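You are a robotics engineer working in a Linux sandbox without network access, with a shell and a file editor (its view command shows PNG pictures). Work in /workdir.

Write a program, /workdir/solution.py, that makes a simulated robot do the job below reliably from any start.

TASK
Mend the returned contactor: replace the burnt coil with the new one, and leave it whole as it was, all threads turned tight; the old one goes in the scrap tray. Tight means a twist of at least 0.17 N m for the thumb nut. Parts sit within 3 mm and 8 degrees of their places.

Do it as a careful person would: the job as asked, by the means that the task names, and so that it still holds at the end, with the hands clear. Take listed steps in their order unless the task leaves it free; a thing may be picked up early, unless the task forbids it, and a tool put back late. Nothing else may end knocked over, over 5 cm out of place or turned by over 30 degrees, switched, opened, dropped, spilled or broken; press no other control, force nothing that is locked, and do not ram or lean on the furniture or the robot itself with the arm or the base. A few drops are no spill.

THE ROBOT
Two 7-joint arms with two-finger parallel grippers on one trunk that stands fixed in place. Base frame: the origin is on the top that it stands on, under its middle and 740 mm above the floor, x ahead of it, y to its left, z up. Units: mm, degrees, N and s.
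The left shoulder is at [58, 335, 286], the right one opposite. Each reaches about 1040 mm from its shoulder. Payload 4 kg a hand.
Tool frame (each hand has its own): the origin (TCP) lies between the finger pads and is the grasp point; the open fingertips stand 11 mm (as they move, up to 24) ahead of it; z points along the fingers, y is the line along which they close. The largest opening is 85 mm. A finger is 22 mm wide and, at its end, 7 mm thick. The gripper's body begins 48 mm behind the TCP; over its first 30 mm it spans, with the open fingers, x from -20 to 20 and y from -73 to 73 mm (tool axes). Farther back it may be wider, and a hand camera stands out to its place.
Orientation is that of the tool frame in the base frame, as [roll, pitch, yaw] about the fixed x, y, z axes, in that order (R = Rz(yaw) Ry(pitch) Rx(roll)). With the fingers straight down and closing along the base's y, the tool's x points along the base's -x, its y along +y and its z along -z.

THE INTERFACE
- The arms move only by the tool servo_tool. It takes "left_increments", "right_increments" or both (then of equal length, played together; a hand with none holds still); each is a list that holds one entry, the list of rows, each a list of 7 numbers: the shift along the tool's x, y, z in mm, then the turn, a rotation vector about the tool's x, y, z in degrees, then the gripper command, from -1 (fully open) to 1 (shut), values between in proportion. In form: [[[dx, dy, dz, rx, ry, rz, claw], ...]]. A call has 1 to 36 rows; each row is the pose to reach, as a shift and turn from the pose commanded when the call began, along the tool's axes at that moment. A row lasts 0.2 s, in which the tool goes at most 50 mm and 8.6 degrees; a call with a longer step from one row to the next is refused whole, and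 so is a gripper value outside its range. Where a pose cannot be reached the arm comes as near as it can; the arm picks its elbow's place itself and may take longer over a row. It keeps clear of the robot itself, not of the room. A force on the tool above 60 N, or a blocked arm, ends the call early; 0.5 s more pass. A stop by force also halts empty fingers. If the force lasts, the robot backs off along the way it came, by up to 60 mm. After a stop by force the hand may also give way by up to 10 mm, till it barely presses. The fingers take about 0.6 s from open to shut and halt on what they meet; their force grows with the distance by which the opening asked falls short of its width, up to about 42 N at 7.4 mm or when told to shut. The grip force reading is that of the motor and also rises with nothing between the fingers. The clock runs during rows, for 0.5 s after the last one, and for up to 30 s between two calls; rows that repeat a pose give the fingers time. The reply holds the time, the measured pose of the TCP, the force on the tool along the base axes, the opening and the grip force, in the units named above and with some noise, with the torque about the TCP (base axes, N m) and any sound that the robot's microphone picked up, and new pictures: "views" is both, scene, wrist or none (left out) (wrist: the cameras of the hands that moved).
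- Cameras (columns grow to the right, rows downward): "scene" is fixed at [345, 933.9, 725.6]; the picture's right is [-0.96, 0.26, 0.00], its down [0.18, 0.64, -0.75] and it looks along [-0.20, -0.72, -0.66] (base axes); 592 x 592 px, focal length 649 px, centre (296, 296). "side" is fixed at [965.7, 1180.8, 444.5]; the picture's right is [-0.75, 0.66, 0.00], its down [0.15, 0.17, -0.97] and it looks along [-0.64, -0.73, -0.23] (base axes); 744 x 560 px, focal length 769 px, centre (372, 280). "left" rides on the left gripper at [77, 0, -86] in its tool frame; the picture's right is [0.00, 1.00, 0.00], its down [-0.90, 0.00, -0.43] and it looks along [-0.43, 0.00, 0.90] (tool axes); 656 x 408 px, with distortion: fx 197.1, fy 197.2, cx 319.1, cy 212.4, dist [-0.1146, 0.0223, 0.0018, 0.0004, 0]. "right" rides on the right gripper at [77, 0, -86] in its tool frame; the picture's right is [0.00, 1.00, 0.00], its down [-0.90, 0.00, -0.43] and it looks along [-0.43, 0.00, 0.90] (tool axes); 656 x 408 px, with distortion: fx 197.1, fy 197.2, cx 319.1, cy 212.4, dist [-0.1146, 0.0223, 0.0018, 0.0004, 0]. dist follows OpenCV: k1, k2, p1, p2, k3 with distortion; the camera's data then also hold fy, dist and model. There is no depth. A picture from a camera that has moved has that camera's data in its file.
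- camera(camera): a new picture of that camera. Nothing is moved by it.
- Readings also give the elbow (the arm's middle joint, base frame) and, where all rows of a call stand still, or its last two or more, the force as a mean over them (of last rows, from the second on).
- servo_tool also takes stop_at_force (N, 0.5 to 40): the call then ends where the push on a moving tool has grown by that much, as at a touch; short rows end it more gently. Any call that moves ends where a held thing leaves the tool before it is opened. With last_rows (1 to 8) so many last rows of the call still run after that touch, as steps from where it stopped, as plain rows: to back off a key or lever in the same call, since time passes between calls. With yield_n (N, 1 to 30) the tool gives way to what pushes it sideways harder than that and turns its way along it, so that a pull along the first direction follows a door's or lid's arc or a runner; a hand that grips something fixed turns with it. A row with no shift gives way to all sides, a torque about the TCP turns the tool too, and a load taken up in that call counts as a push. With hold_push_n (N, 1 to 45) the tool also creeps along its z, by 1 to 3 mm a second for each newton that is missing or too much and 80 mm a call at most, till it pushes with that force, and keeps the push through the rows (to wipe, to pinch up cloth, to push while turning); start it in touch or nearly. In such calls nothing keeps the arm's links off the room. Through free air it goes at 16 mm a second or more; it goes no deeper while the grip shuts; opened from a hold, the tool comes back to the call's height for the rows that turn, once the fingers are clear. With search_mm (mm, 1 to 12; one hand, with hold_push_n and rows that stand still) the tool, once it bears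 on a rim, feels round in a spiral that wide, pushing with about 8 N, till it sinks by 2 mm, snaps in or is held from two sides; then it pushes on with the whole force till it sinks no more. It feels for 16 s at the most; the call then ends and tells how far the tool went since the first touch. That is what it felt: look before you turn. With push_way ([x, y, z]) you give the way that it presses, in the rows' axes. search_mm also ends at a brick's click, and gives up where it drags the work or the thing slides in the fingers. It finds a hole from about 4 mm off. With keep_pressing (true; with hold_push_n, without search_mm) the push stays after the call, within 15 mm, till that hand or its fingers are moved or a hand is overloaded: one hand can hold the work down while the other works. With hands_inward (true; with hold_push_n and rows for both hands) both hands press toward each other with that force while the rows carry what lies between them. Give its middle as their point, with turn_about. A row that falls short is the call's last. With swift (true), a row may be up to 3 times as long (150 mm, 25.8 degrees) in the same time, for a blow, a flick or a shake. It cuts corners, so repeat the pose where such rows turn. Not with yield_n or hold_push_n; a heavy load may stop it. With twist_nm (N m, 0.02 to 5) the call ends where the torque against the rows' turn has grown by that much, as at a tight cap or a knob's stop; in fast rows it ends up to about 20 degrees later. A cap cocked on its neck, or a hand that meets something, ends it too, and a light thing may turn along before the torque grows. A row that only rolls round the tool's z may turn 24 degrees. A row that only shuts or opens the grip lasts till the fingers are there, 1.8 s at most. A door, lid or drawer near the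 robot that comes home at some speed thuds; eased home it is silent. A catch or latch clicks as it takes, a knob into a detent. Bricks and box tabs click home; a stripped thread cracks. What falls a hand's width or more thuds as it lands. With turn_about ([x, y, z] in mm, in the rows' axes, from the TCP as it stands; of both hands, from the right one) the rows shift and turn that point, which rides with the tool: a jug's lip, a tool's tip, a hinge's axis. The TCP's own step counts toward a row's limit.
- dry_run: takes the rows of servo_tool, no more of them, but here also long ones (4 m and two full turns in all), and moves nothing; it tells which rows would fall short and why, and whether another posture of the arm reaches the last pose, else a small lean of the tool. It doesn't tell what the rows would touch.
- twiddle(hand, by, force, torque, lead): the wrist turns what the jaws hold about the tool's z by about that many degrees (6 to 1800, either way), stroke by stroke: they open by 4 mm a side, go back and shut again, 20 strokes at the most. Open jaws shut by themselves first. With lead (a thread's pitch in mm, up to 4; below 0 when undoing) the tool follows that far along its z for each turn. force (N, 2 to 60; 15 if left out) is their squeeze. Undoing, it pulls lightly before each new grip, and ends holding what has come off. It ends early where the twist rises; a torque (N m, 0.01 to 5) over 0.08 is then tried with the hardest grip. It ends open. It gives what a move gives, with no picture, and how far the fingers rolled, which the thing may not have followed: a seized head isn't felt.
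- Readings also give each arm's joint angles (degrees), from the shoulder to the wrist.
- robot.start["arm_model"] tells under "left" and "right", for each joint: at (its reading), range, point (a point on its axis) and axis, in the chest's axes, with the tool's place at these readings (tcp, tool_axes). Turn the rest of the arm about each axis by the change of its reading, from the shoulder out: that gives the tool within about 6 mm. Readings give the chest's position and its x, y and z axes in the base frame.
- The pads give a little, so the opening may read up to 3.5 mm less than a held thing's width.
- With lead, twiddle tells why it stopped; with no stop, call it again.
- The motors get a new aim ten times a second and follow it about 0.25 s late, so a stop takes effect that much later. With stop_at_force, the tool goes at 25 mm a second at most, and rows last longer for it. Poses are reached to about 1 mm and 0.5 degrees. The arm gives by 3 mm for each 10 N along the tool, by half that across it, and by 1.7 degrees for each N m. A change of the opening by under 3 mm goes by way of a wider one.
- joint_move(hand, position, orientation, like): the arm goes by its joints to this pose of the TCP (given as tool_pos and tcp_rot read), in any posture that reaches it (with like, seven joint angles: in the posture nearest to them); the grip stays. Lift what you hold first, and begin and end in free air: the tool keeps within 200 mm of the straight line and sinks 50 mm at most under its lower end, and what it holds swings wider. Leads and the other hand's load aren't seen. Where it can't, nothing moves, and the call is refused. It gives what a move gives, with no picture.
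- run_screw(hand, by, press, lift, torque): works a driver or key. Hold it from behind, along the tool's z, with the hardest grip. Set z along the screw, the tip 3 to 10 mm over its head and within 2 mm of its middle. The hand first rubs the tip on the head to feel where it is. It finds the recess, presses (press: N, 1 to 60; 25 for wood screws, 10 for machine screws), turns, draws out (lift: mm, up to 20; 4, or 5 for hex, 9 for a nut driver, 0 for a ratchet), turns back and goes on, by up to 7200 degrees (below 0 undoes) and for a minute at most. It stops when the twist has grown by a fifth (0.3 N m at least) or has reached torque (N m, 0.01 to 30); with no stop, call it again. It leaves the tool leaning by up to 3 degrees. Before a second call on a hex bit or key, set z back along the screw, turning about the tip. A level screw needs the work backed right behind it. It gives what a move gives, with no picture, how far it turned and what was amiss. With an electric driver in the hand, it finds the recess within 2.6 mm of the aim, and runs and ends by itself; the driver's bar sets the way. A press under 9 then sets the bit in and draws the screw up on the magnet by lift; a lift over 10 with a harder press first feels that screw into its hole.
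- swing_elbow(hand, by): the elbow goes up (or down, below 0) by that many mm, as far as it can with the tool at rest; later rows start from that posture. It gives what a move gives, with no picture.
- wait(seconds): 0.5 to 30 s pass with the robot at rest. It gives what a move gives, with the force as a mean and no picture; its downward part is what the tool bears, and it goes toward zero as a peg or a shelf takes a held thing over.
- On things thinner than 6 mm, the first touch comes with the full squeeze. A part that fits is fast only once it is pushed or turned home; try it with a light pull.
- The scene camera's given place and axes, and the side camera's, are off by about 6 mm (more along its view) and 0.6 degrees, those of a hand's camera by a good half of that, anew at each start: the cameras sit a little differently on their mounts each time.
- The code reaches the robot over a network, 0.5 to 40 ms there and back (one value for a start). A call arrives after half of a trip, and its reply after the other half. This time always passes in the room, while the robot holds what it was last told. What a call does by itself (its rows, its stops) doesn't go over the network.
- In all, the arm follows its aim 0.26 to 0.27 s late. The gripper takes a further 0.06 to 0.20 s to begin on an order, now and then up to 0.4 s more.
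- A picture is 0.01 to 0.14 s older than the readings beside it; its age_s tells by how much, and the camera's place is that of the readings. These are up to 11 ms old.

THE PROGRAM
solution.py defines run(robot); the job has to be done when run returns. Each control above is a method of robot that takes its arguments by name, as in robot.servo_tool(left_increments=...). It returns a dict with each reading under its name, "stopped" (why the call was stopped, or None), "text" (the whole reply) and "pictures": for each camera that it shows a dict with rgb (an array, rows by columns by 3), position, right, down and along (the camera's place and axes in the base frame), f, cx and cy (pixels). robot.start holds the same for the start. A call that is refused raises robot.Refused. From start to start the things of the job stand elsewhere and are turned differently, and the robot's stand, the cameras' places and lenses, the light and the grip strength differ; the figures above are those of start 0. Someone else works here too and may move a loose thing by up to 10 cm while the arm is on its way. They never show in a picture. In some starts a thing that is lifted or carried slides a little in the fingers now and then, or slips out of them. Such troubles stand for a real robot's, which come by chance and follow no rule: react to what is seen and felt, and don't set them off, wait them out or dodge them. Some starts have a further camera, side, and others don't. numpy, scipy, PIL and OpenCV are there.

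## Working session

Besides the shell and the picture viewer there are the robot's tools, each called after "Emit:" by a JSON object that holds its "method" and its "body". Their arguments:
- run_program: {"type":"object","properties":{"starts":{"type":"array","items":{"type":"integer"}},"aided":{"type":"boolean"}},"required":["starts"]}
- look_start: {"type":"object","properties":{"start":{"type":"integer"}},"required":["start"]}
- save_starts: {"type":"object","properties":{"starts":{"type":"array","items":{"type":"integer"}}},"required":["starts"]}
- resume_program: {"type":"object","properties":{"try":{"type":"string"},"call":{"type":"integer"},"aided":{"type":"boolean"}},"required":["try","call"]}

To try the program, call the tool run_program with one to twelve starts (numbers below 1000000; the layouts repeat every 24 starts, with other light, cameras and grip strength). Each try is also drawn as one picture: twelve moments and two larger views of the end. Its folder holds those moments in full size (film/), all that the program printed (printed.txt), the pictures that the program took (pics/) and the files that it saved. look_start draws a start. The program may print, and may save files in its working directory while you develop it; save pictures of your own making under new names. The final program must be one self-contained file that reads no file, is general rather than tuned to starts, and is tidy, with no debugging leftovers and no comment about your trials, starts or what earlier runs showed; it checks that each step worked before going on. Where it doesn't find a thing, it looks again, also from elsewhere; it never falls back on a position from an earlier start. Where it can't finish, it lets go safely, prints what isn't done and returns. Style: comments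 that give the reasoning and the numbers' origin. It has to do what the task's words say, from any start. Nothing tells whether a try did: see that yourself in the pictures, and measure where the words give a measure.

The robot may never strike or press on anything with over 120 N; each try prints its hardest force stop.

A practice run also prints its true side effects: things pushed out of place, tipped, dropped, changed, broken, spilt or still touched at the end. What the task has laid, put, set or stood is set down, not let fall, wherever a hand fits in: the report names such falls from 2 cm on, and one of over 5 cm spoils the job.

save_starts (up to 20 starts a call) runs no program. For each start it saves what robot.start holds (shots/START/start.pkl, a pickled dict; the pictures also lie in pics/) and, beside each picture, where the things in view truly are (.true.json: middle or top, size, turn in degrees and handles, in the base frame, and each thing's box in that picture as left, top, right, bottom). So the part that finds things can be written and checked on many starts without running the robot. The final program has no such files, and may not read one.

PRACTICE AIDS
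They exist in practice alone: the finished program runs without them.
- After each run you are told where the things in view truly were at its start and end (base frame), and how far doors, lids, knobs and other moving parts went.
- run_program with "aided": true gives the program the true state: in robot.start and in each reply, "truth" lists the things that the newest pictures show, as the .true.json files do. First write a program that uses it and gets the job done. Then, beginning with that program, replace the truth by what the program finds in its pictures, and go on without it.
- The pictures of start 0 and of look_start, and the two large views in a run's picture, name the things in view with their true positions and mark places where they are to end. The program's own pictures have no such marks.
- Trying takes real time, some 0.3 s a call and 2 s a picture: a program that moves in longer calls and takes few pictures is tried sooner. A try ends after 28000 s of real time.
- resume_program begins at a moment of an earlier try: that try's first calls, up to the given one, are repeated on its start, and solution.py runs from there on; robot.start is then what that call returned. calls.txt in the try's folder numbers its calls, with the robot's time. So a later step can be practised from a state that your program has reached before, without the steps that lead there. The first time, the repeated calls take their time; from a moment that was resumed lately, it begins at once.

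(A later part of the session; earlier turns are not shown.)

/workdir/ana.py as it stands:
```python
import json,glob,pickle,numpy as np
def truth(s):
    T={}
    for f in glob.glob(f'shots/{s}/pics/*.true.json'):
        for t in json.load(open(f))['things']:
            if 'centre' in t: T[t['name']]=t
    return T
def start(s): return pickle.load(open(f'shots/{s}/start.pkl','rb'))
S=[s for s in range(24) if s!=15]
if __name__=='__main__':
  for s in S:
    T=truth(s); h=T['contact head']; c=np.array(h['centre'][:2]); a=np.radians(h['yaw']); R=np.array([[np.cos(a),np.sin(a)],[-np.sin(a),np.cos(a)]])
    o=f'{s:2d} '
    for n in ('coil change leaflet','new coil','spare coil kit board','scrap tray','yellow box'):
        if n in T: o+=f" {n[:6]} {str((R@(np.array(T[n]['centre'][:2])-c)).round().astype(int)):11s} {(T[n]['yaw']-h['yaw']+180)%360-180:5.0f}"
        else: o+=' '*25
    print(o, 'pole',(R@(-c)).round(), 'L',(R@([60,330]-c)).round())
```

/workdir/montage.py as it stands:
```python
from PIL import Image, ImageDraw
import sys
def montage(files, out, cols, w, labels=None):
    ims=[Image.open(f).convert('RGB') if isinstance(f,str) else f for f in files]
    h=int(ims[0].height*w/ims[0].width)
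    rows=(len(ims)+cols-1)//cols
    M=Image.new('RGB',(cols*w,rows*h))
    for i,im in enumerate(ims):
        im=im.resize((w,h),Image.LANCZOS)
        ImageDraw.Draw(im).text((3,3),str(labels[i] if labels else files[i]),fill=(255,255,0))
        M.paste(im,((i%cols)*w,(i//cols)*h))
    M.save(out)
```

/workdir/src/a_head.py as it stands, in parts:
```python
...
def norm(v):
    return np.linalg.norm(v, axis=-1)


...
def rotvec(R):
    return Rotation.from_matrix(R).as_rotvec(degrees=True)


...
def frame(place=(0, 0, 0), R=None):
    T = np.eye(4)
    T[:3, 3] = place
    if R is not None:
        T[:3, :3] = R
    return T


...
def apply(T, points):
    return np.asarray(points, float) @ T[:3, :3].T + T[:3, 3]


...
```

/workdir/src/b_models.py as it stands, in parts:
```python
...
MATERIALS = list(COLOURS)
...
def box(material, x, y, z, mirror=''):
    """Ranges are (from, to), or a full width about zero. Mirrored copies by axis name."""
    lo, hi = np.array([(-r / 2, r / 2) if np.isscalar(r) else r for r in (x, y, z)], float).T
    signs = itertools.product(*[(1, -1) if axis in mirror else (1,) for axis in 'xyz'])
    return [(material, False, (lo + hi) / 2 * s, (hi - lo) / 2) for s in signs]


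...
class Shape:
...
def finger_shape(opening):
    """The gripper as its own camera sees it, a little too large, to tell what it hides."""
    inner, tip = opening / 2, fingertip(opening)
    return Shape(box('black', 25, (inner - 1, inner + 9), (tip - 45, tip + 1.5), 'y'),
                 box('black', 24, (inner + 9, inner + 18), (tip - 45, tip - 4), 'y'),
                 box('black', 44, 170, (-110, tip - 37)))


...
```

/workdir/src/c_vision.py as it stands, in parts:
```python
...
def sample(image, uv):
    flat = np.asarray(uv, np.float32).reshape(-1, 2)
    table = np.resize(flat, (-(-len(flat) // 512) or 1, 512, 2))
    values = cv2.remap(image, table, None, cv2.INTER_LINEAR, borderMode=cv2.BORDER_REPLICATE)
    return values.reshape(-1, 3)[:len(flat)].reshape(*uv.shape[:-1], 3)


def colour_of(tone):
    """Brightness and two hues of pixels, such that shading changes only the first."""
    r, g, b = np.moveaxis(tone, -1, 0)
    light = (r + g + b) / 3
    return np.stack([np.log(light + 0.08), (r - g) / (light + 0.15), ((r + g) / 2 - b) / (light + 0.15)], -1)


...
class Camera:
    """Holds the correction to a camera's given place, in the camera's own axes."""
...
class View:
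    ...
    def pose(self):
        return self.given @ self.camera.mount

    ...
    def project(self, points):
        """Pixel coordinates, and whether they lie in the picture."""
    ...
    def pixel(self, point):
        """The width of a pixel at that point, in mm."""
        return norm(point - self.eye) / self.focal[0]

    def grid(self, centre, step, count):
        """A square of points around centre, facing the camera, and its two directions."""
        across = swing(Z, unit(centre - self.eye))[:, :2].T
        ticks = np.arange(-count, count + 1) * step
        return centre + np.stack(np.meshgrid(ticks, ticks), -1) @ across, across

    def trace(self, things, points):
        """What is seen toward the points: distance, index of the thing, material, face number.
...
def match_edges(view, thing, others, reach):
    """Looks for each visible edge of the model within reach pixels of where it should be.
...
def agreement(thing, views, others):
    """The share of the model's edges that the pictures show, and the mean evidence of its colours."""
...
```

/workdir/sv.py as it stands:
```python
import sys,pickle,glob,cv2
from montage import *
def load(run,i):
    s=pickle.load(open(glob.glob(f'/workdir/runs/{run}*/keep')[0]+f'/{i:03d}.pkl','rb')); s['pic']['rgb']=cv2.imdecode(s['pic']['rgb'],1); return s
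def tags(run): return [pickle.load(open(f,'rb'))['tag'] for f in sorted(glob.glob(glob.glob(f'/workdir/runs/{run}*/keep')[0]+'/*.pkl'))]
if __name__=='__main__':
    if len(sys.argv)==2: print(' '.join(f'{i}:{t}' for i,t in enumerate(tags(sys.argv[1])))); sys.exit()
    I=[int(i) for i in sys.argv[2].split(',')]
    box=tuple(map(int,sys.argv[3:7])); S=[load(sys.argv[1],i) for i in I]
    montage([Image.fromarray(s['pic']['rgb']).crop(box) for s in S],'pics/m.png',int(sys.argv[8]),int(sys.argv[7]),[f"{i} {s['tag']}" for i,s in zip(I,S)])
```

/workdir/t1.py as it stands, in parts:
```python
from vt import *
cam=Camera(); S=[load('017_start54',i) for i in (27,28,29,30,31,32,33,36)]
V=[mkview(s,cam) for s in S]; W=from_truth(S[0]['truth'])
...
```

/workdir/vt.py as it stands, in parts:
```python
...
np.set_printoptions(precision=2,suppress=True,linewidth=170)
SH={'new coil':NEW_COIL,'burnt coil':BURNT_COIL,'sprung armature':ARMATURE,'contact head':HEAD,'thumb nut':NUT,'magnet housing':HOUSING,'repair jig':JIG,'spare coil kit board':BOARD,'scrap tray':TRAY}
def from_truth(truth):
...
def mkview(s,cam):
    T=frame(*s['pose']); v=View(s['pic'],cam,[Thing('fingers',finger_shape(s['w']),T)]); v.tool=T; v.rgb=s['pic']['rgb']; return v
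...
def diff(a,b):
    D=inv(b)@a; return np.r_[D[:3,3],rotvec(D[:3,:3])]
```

View /workdir/pics/m.png

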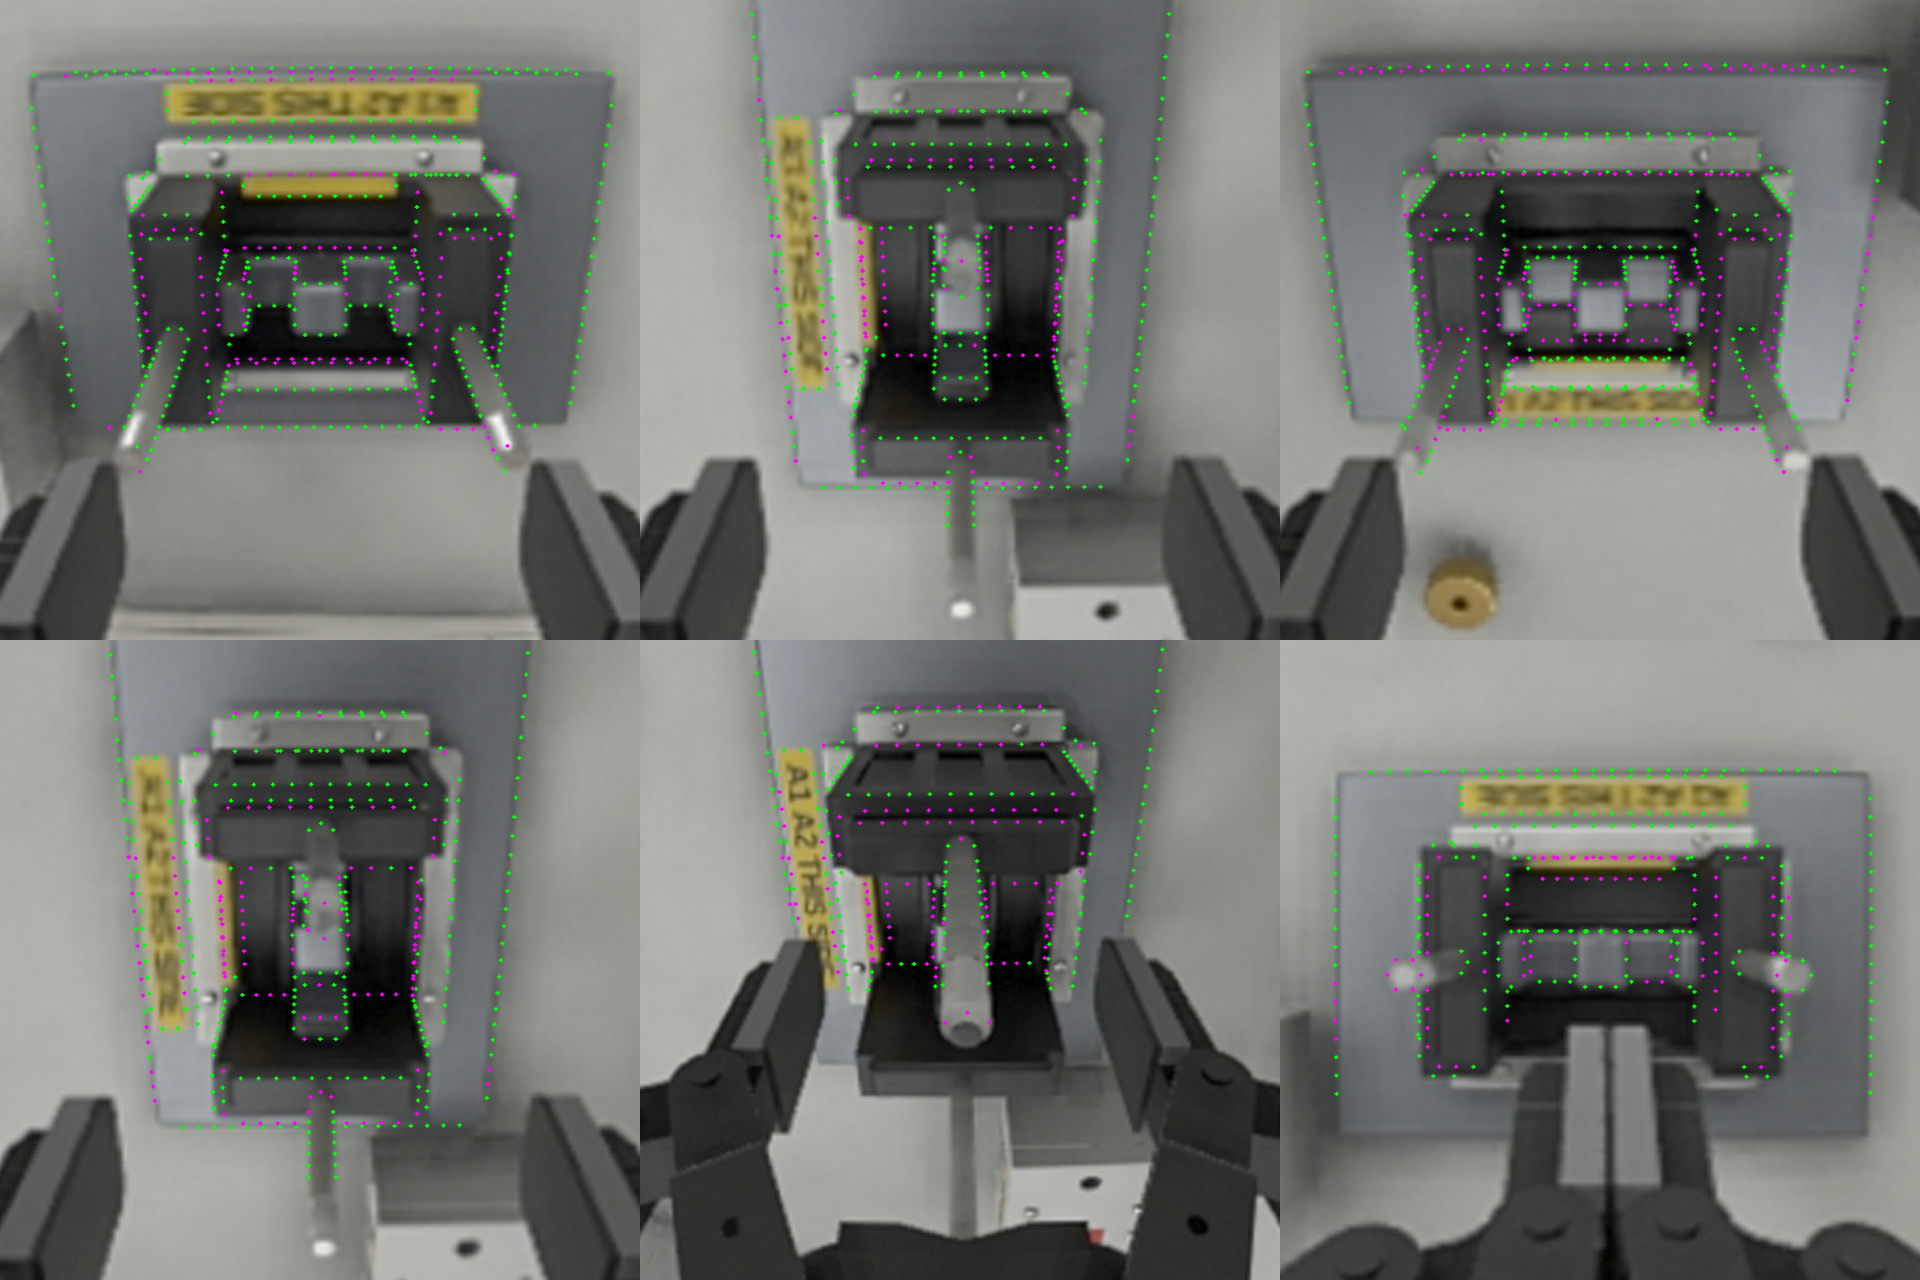

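```bash
cd /workdir; python3 - <<'E'
import re
s=open('src/b_models.py').read()
s=s.replace("""    return Shape(box('black', 25, (inner - 1, inner + 9), (tip - 45, tip + 1.5), 'y'),
                 box('black', 24, (inner + 9, inner + 18), (tip - 45, tip - 4), 'y'),
                 box('black', 44, 170, (-110, tip - 37)))""","""    return Shape(box('black', 25, (inner - 1, inner + 9), (tip - 45, tip + 1.5), 'y'),
                 box('black', 24, (inner + 9, inner + 18), (tip - 45, tip - 4), 'y'),
                 box('black', 42, (0.6 * inner - 2, inner + 40), (-70, tip - 38), 'y'),
                 box('black', 50, 170, (-110, -46)))""")
open('src/b_models.py','w').write(s)
E
cat > t2.py <<'E'
from vt import *
from collections import defaultdict
import os
runs=sys.argv[1:] or ['014_start78','014_start102','014_start126','014_start150','014_start174','017_start54','017_start6','016_start6','015_start222']
keys={}; blocks=[]; COL=defaultdict(list)
def dimrows(th,pts,across):
    P=apply(inv(th.pose),pts); A=across@th.pose[:3,:3]; out=[{} for _ in P]; done=np.zeros(len(P),bool); nm=th.name.replace('burnt','new')
    for m,rd,mid,half in th.shape.solids:
        d=P-mid; g=np.abs(d)-half
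        if rd: r=norm(d[:,:2]); on=(np.abs(r-half[0])<1e-3)&(g[:,2]<1e-3)
        else: on=((np.abs(g)<1e-3).sum(1)>=2)&(g<1e-3).all(1)
        for i in np.flatnonzero(on&~done):
            if rd: out[i][(nm,'d',round(2*half[0],1))]=(A[i,:2]@d[i,:2])/r[i]/2
            for k in ((2,) if rd else range(3)):
                if abs(g[i,k])<1e-3: out[i][(nm,'xyz'[k],round(P[i,k] if k==2 else abs(P[i,k]),1)+0.)]=A[i,k]*(1 if k==2 else np.sign(P[i,k]))
        done|=on
    return out
for ri,run in enumerate(runs):
    T=tags(run); cam=Camera(); S=[load(run,i) for i,t in enumerate(T) if not t.startswith(('show','drop'))]
    V=[mkview(s,cam) for s in S]; Ws=[from_truth(s['truth']) for s in S]
    W=Ws[0]; main=[t for t in W if norm(t.pose[:2,3]-[364,378])<50 and t.name in('repair jig','magnet housing','contact head','thumb nut')]
    fit(main,V[:2],[t for t in W if t not in main],LEVEL,calibrate=True); print(run,diff(cam.mount,np.eye(4)),[diff(t.pose,t.true)[[0,1,5]] for t in main if 'nut' not in t.name])
    for s,v,W in zip(S,V,Ws):
        if s['tag']=='nuton': continue
        for t in W:
            if t.tilt>1 or v.pixel(t.centre)>1.5 or not v.project(t.centre)[1]: continue
            rest=[o for o in W if o is not t]; held=norm(t.centre-v.tool[:3,3])<35 and s['w']<58
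            sp=np.array((.4,.4,.5,.6,.6,1) if held else (.6,.6,.3 if t.pose[2,3]>9 else .01,.01,.01,.5))
            fit([t],[v],rest,sp*2,(3,2))
            p,a,f,px,cl=match_edges(v,t,rest,2)
            if len(p)<30 or agreement(t,[v],rest)[0]<.4: continue
            D=dimrows(t,p,a); ax=v.pose[:3,:3]
            w=cl/(1+(f/px/.6)**2)/px**2
            Jp=np.c_[a,np.radians(np.cross(p-t.centre,a))]; Jc=-np.c_[a@ax,np.radians(np.cross(p-v.eye,a))@ax]
            d0=np.r_[t.centre-apply(t.true,t.shape.centre),rotvec(t.pose[:3,:3]@t.true[:3,:3].T)]
            blocks.append((ri,D,Jp,Jc,f,w,sp,d0))
            for d in D:
                for k in d: keys.setdefault(k,len(keys))
            pts,_=v.grid(t.centre,t.shape.radius/18,20); uv,ins=v.project(pts); _,o,m,_=v.trace([t,*rest],pts); c=colour_of(sample(v.tone,uv))
            for mm in np.unique(m[o==0]): COL[(MATERIALS[mm],t.name)].append(c[(o==0)&ins&(m==mm)][::3])
            COL[('bench','')].append(c[(o==-1)&ins][::10])
n=len(keys); N=n+6*len(runs); H=np.diag(np.r_[np.full(n,1/1.0**2),np.tile(1/np.square(MOUNT),len(runs))]); b=np.zeros(N); cnt=np.zeros(n)
for ri,D,Jp,Jc,f,w,sp,d0 in blocks:
    J=np.zeros((len(f),N)); J[:,n+6*ri:n+6*ri+6]=Jc
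    for i,d in enumerate(D):
        for k,x in d.items(): J[i,keys[k]]=x; cnt[keys[k]]+=w[i]*x*x
    w=w*.3; Hp=(Jp.T*w)@Jp+np.diag(1/sp**2); X_=(J.T*w)@Jp; G=X_@np.linalg.inv(Hp)
    H+=(J.T*w)@J-G@X_.T; b+=(J.T*w)@f-G@((Jp.T*w)@f-d0/sp**2)
x=np.linalg.solve(H,b); last=None
for k in sorted(keys):
    if k[0]!=last: print('\n'+k[0],end=': '); last=k[0]
    if cnt[keys[k]]>15: print(f'{k[1]}{k[2]:g}>{k[2]+x[keys[k]]:.1f}',end=' ')
print('\n',x[n:].reshape(-1,6))
for k in sorted(COL):
    c=np.vstack(COL[k])
    if len(c)>20: q=np.percentile(c,[16,50,84],axis=0); print(k,len(c),q[1],((q[2]-q[0])/2).round(3).tolist())
E
time python3 t2.py
```

```text
014_start78 [-1.14 -1.63  2.65 -0.54  0.01  0.03] [array([-0.26,  0.68,  0.06]), array([-0.31, -0.13,  0.25]), array([0.15, 0.59, 0.37])]
014_start102 [-1.43 -1.07 -8.5  -0.15 -0.24 -0.09] [array([-0.17,  0.7 , -0.12]), array([-0.34,  0.22, -0.32]), array([-0.1 ,  1.24,  0.03])]
014_start126 [-1.22  0.76 -2.68 -0.18 -0.29 -0.11] [array([-1.15,  0.51, -0.33]), array([-1.31, -0.13,  0.05]), array([-0.56,  1.  ,  0.16])]
014_start150 [-1.94 -2.54  1.6  -0.43 -0.11 -0.01] [array([-0.37,  1.03, -0.  ]), array([-0.49,  0.69,  0.27]), array([0.06, 1.04, 0.37])]
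014_start174 [ 2.29 -1.98  4.44 -0.41  0.26  0.08] [array([-1.03,  0.21, -0.17]), array([-1.39, -0.25,  0.2 ]), array([-1.  ,  0.26, -0.1 ])]
017_start54 [-0.21 -1.95 -0.86 -0.1   0.02  0.01] [array([-0.2 , -0.76, -0.15]), array([-0.2 , -1.44, -0.07]), array([ 0.3 , -0.83,  0.13])]
017_start6 [-0.26 -2.42  3.59 -0.5  -0.27 -0.13] [array([ 0.44, -0.48,  0.16]), array([ 0.36, -0.95,  0.28]), array([ 0.79, -0.26,  0.48])]
016_start6 [-0.26 -2.42  3.59 -0.5  -0.27 -0.13] [array([ 0.44, -0.48,  0.16]), array([ 0.36, -0.95,  0.28]), array([ 0.79, -0.26,  0.48])]
015_start222 [-0.28  1.53  2.46 -0.52 -0.11 -0.05] [array([-1.28,  0.36, -0.01]), array([-1.45,  0.16, -0.24]), array([-1.2 ,  0.53,  0.37])]

contact head: d7.5>7.6 x4>4.4 x5>5.0 x7>7.0 x15>15.1 x18>17.6 x23>23.0 x26>26.5 x29>29.1 x44>44.0 y9>9.0 y28>27.9 y28.1>27.8 y28.2>27.9 y28.3>28.1 z0>0.0 z3>2.7 z16>15.3 z20>20.8 z21.5>21.9 z29.5>30.0 z34>34.2 z46>46.2 z46.1>46.3 z46.2>46.5 
magnet housing: d6>6.0 x6.5>6.4 x19.5>19.5 x26>25.6 x27>27.1 x40.5>40.3 x44>44.0 y7>6.9 y22>21.9 y24.5>24.4 y28>27.9 z16>14.9 z56>56.5 z63>63.0 z114>114.6 
new coil: x7.6>7.6 x13.5>13.3 x17>17.0 x18>18.1 y7.6>7.6 y20>20.0 y21>21.0 y24>24.1 z0>0.2 z3>2.8 z20>20.3 z28>28.0 z30>30.0 z31>30.7 z31.1>31.1 
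repair jig: x42>42.1 x44>43.8 x44.5>44.6 x53.5>53.5 x80>80.0 y28>28.0 y28.5>29.0 y37.5>37.6 y42>42.0 y53>52.9 y55>55.2 z0>0.9 z10>10.1 z10.2>10.7 z17>16.8 
spare coil kit board: x60>59.9 y65>64.8 z0>0.9 z8>8.0 
sprung armature: d24>24.2 x5.5>5.1 x9>8.5 x19.5>19.7 x26>25.4 y7>6.9 y20>19.8 y23>22.8 z0>0.3 z6>6.6 z19.5>19.8 z27>27.3 z32>32.4 z42>42.8 
thumb nut: d6.5>6.4 d14>14.0 d24.5>24.7 z0>0.1 z6>6.3 z17>17.2 z17.1>17.2 
 [[-1.28  0.89 -0.82  0.25  0.21  0.12]
 [-1.18  0.39 -0.57  0.07  0.13 -0.12]
 [-1.05  1.34 -0.24  0.23  0.13 -0.21]
 [-1.29  0.44 -0.72  0.08  0.09  0.08]
 [-0.63  0.86 -0.35  0.13  0.08 -0.17]
 [ 0.52  0.28 -0.41  0.04 -0.07  0.15]
 [ 0.87  0.42 -0.71  0.13 -0.14  0.25]
 [ 0.91 -0.55 -0.8  -0.12 -0.2   0.33]
 [-0.32  1.42  0.04  0.18 -0.06  0.05]]
('bench', '') 60056 [-0.03 -0.    0.  ] [0.202, 0.01, 0.014]
('black', 'burnt coil') 1514 [-1.35  0.1   0.09] [0.284, 0.05, 0.059]
('black', 'contact head') 167 [-0.76  0.07  0.17] [0.329, 0.046, 0.112]
('black', 'magnet housing') 3674 [-1.23  0.   -0.01] [0.377, 0.016, 0.026]
('blue', 'spare coil kit board') 7832 [-0.48 -0.25 -0.54] [0.12, 0.038, 0.059]
('brass', 'contact head') 341 [-0.37  0.08  0.19] [0.196, 0.052, 0.123]
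('brass', 'thumb nut') 83330 [-0.12  0.17  0.47] [0.392, 0.038, 0.08]
('brown', 'burnt coil') 4422 [-0.73  0.21  0.18] [0.342, 0.105, 0.112]
('copper', 'new coil') 1426 [-0.77  0.31  0.27] [0.355, 0.149, 0.167]
('grey', 'contact head') 24895 [ 0.02 -0.   -0.01] [0.19, 0.008, 0.012]
('hole', 'burnt coil') 515 [-1.65  0.13  0.12] [0.4, 0.117, 0.113]
('hole', 'contact head') 272 [-0.74  0.    0.02] [0.451, 0.022, 0.031]
('hole', 'new coil') 672 [-0.84  0.42  0.41] [0.293, 0.21, 0.219]
('hole', 'thumb nut') 4804 [-0.92  0.22  0.58] [0.445, 0.054, 0.121]
('metal', 'magnet housing') 590 [-0.39 -0.   -0.  ] [0.329, 0.012, 0.02]
('metal', 'repair jig') 2128 [-0.29  0.   -0.01] [0.28, 0.01, 0.016]
('print', 'contact head') 391 [-0.28 -0.   -0.  ] [0.243, 0.007, 0.01]
('print', 'new coil') 30 [-0.24  0.06  0.1 ] [0.114, 0.022, 0.026]
('print', 'sprung armature') 442 [-0.7   0.    0.01] [0.286, 0.029, 0.023]
('red', 'contact head') 838 [-0.46  0.54  0.27] [0.199, 0.314, 0.178]
('red', 'sprung armature') 5123 [-0.81  0.78  0.41] [0.466, 0.266, 0.149]
('slate', 'repair jig') 10617 [-0.46 -0.03 -0.07] [0.266, 0.011, 0.023]
('steel', 'magnet housing') 213 [-0.87 -0.02 -0.07] [0.447, 0.013, 0.023]
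('steel', 'sprung armature') 2523 [-0.6  -0.01 -0.05] [0.324, 0.021, 0.034]
('white', 'new coil') 4778 [0.02 0.01 0.  ] [0.246, 0.009, 0.014]
('yellow', 'magnet housing') 126 [-0.51  0.12  0.45] [0.343, 0.04, 0.188]
('yellow', 'new coil') 319 [-0.25  0.1   0.36] [0.299, 0.04, 0.174]
('yellow', 'repair jig') 1083 [-0.2   0.12  0.5 ] [0.197, 0.035, 0.152]
real	0m26.120s
user	0m28.606s
sys	0m0.484s
```

```bash
cd /workdir; cat > t3.py <<'E'
from vt import *
from ana import *
ims=[];lab=[]
for s,cam in ((1,'scene'),(1,'side'),(7,'scene'),(11,'scene'),(4,'scene'),(2,'scene')):
    d=start(s)
    if cam not in d['pictures']: continue
    v=View(d['pictures'][cam],Camera()); t=truth(s)['coil change leaflet']
    T=frame([*t['centre'][:2],0],rot(t['yaw']*Z))@frame([0,-96,0],rot(65*X))
    U,W=np.meshgrid(np.arange(-240,240,.6),np.arange(320,-30,-.6))
    uv,_=v.project(apply(T,np.stack([U,W,0*U],-1)))
    im=cv2.remap(d['pictures'][cam]['rgb'],uv.astype('f4'),None,cv2.INTER_CUBIC)
    for x in range(-200,201,50):
        cv2.putText(im,str(x),(int((x+240)/.6)-10,25),0,.4,(0,120,0))
        for y in range(0,301,50): cv2.circle(im,(int((x+240)/.6),int((320-y)/.6)),2,(0,255,0),-1); cv2.putText(im,str(y),(2,int((320-y)/.6)),0,.4,(0,120,0))
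    ims.append(Image.fromarray(im)); lab.append(f'{s} {cam}')
montage(ims,'pics/m.png',2,800,lab)
E
python3 t3.py
```

```text
Traceback (most recent call last):
  File "/workdir/t3.py", line 7, in <module>
    v=View(d['pictures'][cam],Camera()); t=truth(s)['coil change leaflet']
                                           ~~~~~~~~^^^^^^^^^^^^^^^^^^^^^^^
KeyError: 'coil change leaflet'
```

View /workdir/pics/m.png

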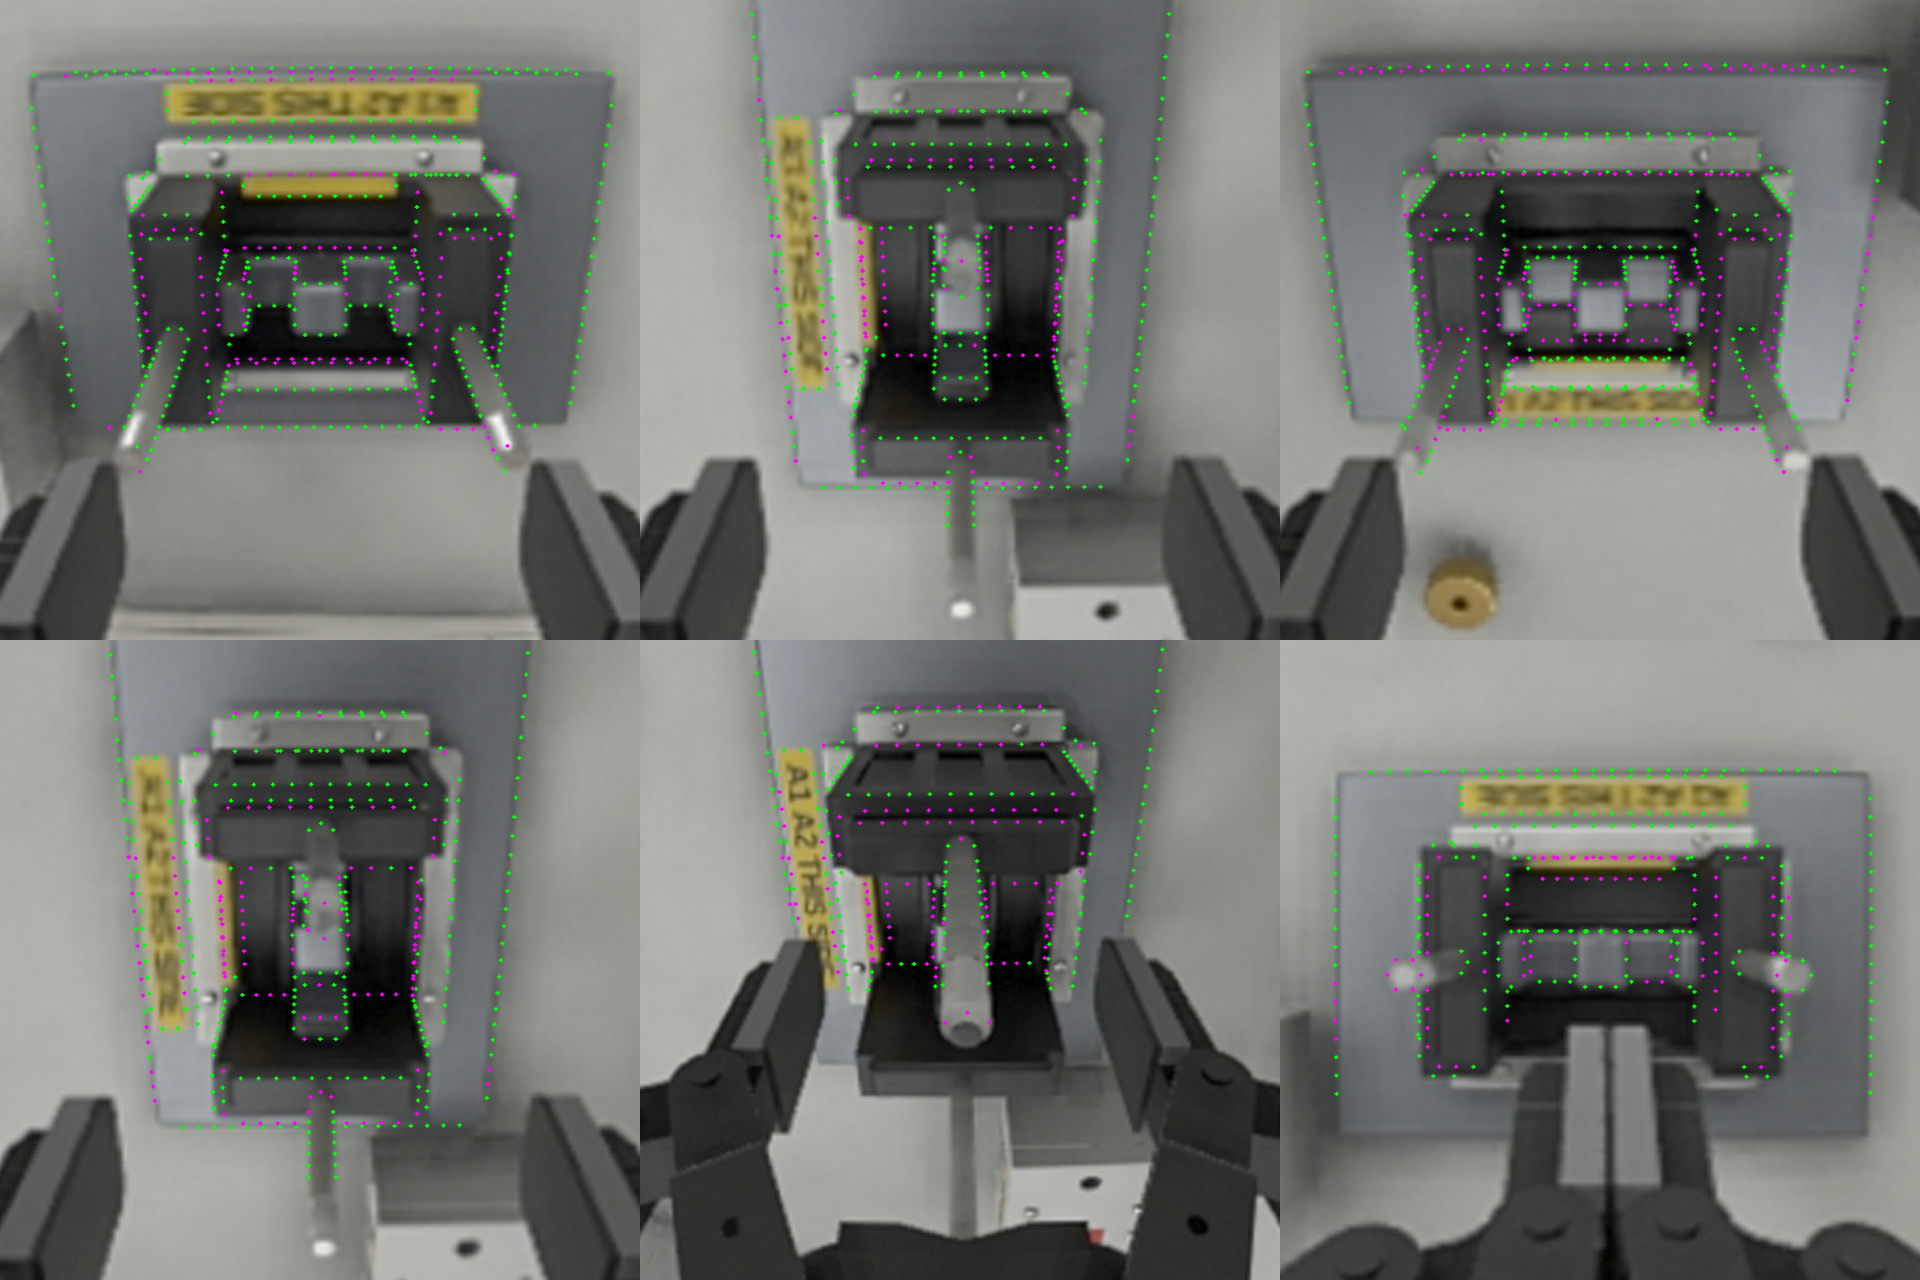

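```bash
cd /workdir; python3 ana.py | cut -c1-150; sed -i "s/^for s,cam in .*/for s,cam in ((1,'scene'),(0,'scene'),(7,'scene'),(11,'scene')):/; s/    if cam not in d\['pictures'\]: continue/    if cam not in d['pictures'] or 'coil change leaflet' not in truth(s): continue/" t3.py; python3 t3.py
```

```text
 0                           new co [-277   42]   -65 spare  [-308  -35]    -5 scrap  [335 -81]      37                          pole [-175.  110.] L 
 1  coil c [-40 243]      -6 new co [-163    1]    57 spare  [-322  -47]     4 scrap  [339   8]      -3 yellow [479 160]       1 pole [525.  10.] L [ 
 2                           new co [-245  -93]    13 spare  [-328  -77]    18                                                   pole [175.  60.] L [5
 3  coil c [ -6 284]      11 new co [-350 -121]   -16 spare  [-315  -40]   -36                          yellow [479 160]       1 pole [525.  10.] L [ 
 4  coil c [-30 304]      12 new co [-234   57]  -172                          scrap  [352 -38]       2 yellow [480 160]       1 pole [ 175. -140.] L 
 5                           new co [-269 -149]     0 spare  [-342  -21]    35                                                   pole [175.  60.] L [5
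 6  coil c [-112  239]    -1 new co [-298  -71]  -119 spare  [-293  -32]   -33 scrap  [348 -20]     -13 yellow [479 160]       1 pole [525.  10.] L [ 
 7  coil c [-41 280]      15 new co [-446   29]   -61 spare  [-275  -32]    21 scrap  [346   5]     -22 yellow [479 160]       1 pole [525.  10.] L [ 
 8  coil c [-27 229]     -10 new co [-171   42]   -83                                                                            pole [ 175. -140.] L 
 9  coil c [ -4 220]      13 new co [-151 -115]  -172 spare  [-277  -27]     2 scrap  [355  18]       5 yellow [479 160]       1 pole [525.  10.] L [ 
10  coil c [ 43 302]       5 new co [-143   57]   170 spare  [-290  -32]    16                          yellow [480 160]       1 pole [ 175. -140.] L 
11  coil c [-18 304]      13 new co [-153   72]   129 spare  [-271  -73]   -12                                                   pole [475.  59.] L [ 
12  coil c [  5 272]       9 new co [ -16 -124]   -76 spare  [-307  -85]   -39 scrap  [323  -4]      15                          pole [475.  10.] L [ 
13  coil c [ 43 298]      14 new co [-290   15]    36                                                                            pole [ 175. -140.] L 
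14                           new co [-296   57]   -15 spare  [-299  -18]   -15 scrap  [300 -78]     -32                          pole [-175.  110.] L 
16  coil c [ 79 257]      12 new co [-228   81]   127                                                                            pole [ 175. -140.] L 
17  coil c [  1 296]       6 new co [-268   35]   -82 spare  [-276  -19]     3                                                   pole [475.  59.] L [ 
18                           new co [-266  -77]   -26                                                                            pole [-175.   10.] L 
19  coil c [-40 294]       0 new co [-247  -62]   125 spare  [-245   14]     3 scrap  [342 -37]       8 yellow [479 160]       1 pole [525.  10.] L [ 
20  coil c [ 54 260]       6 new co [ 20 103]      83 spare  [-231  -14]    28                                                   pole [475.  59.] L [ 
21  coil c [-27 304]       9 new co [-196   13]    22                                                                            pole [ 175. -140.] L 
22  coil c [ 99 226]      14 new co [-316  108]   -28                                                                            pole [ 175. -140.] L 
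23  coil c [ 69 267]      14 new co [-262   78]    66 spare  [-247  -11]   -16 scrap  [355   3]      10 yellow [479 160]       1 pole [525.  10.] L [ 
```

View /workdir/pics/m.png

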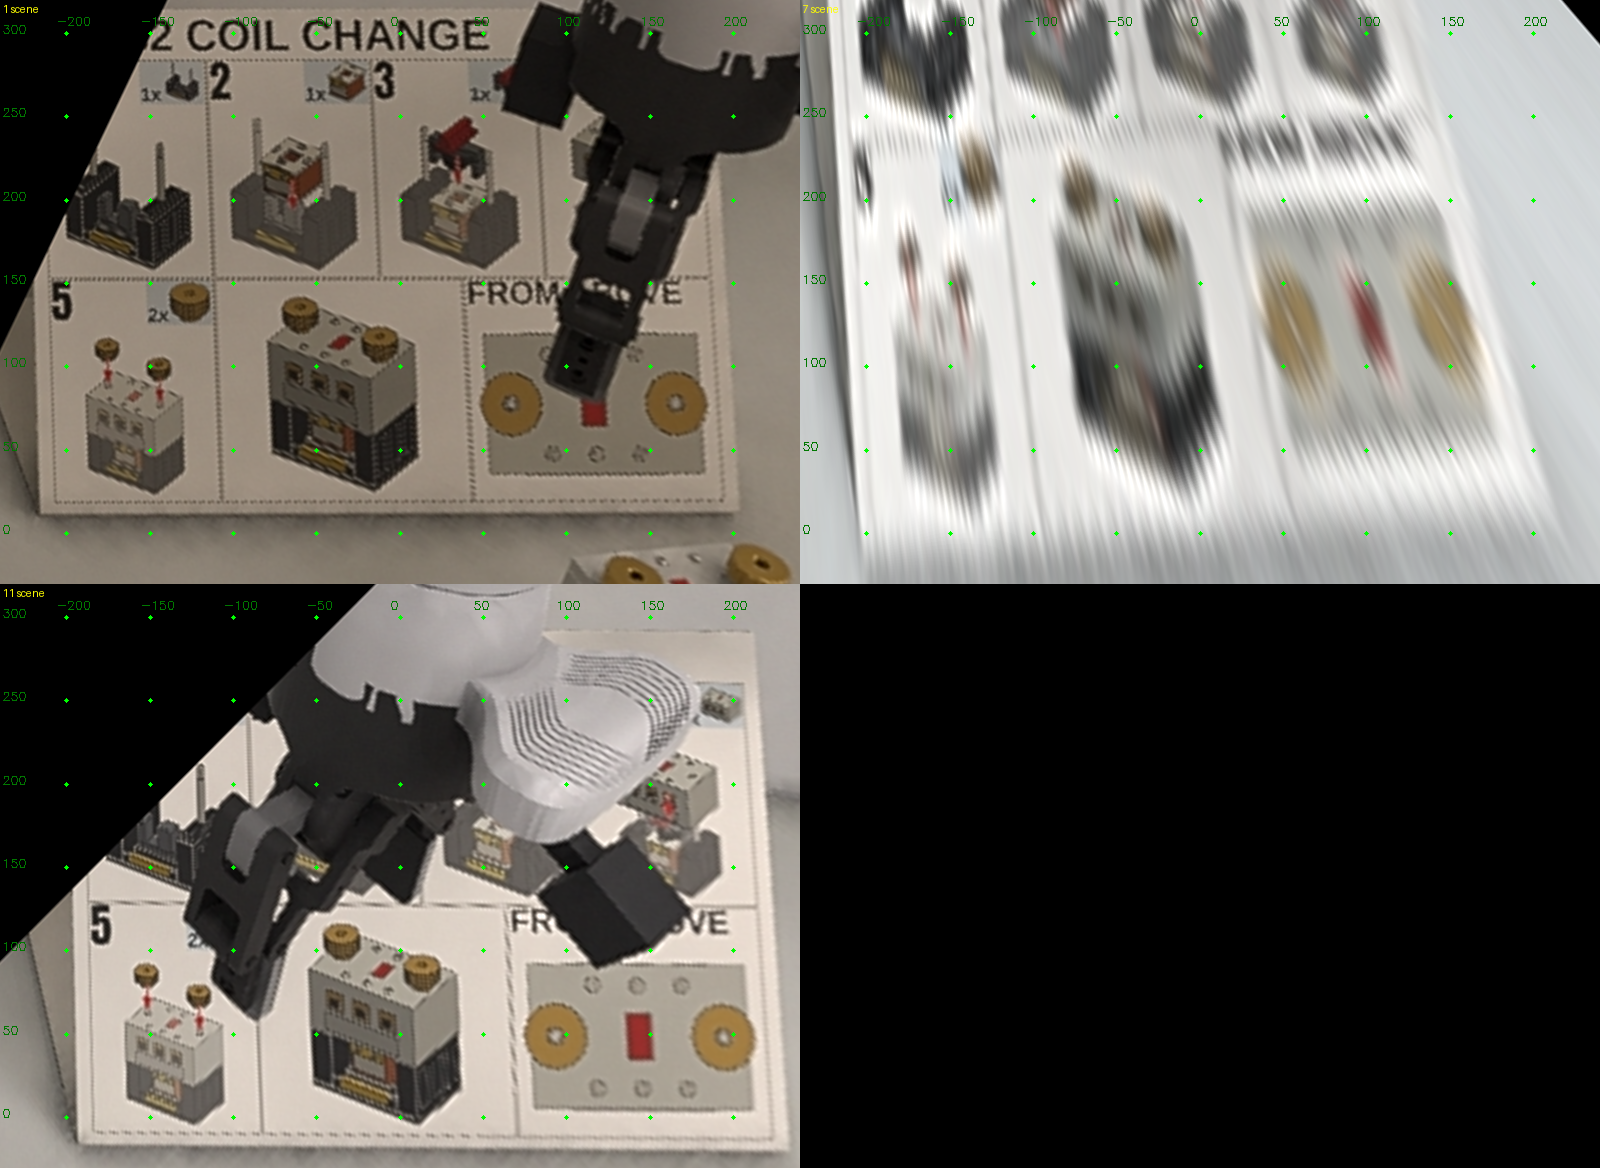

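```bash
cd /workdir; cat > t3.py <<'E'
from vt import *
from ana import *
C=[]
for s in S:
    d=start(s); t=truth(s)['contact head']; T=frame([*t['centre'][:2],56],rot(t['yaw']*Z))
    for cam,p in d['pictures'].items():
        v=View(p,Camera()); e=apply(inv(T),v.eye)
        if v.project(T[:3,3])[1]: C.append((e[1]/norm(e)/v.pixel(T[:3,3]),s,cam,T,v,p))
C.sort(key=lambda c:-c[0]); ims=[];lab=[]
for _,s,cam,T,v,p in C[:8]+C[-4:]:
    uv=v.project(T[:3,3])[0]; h=75/v.pixel(T[:3,3]); ims.append(Image.fromarray(p['rgb']).crop((uv[0]-h,uv[1]-h,uv[0]+h,uv[1]+h)).resize((300,300),Image.BICUBIC)); lab.append(f'{s} {cam} {_:.2f}')
montage(ims,'pics/m.png',6,300,lab)
E
python3 t3.py
```

```text
(no output)
```

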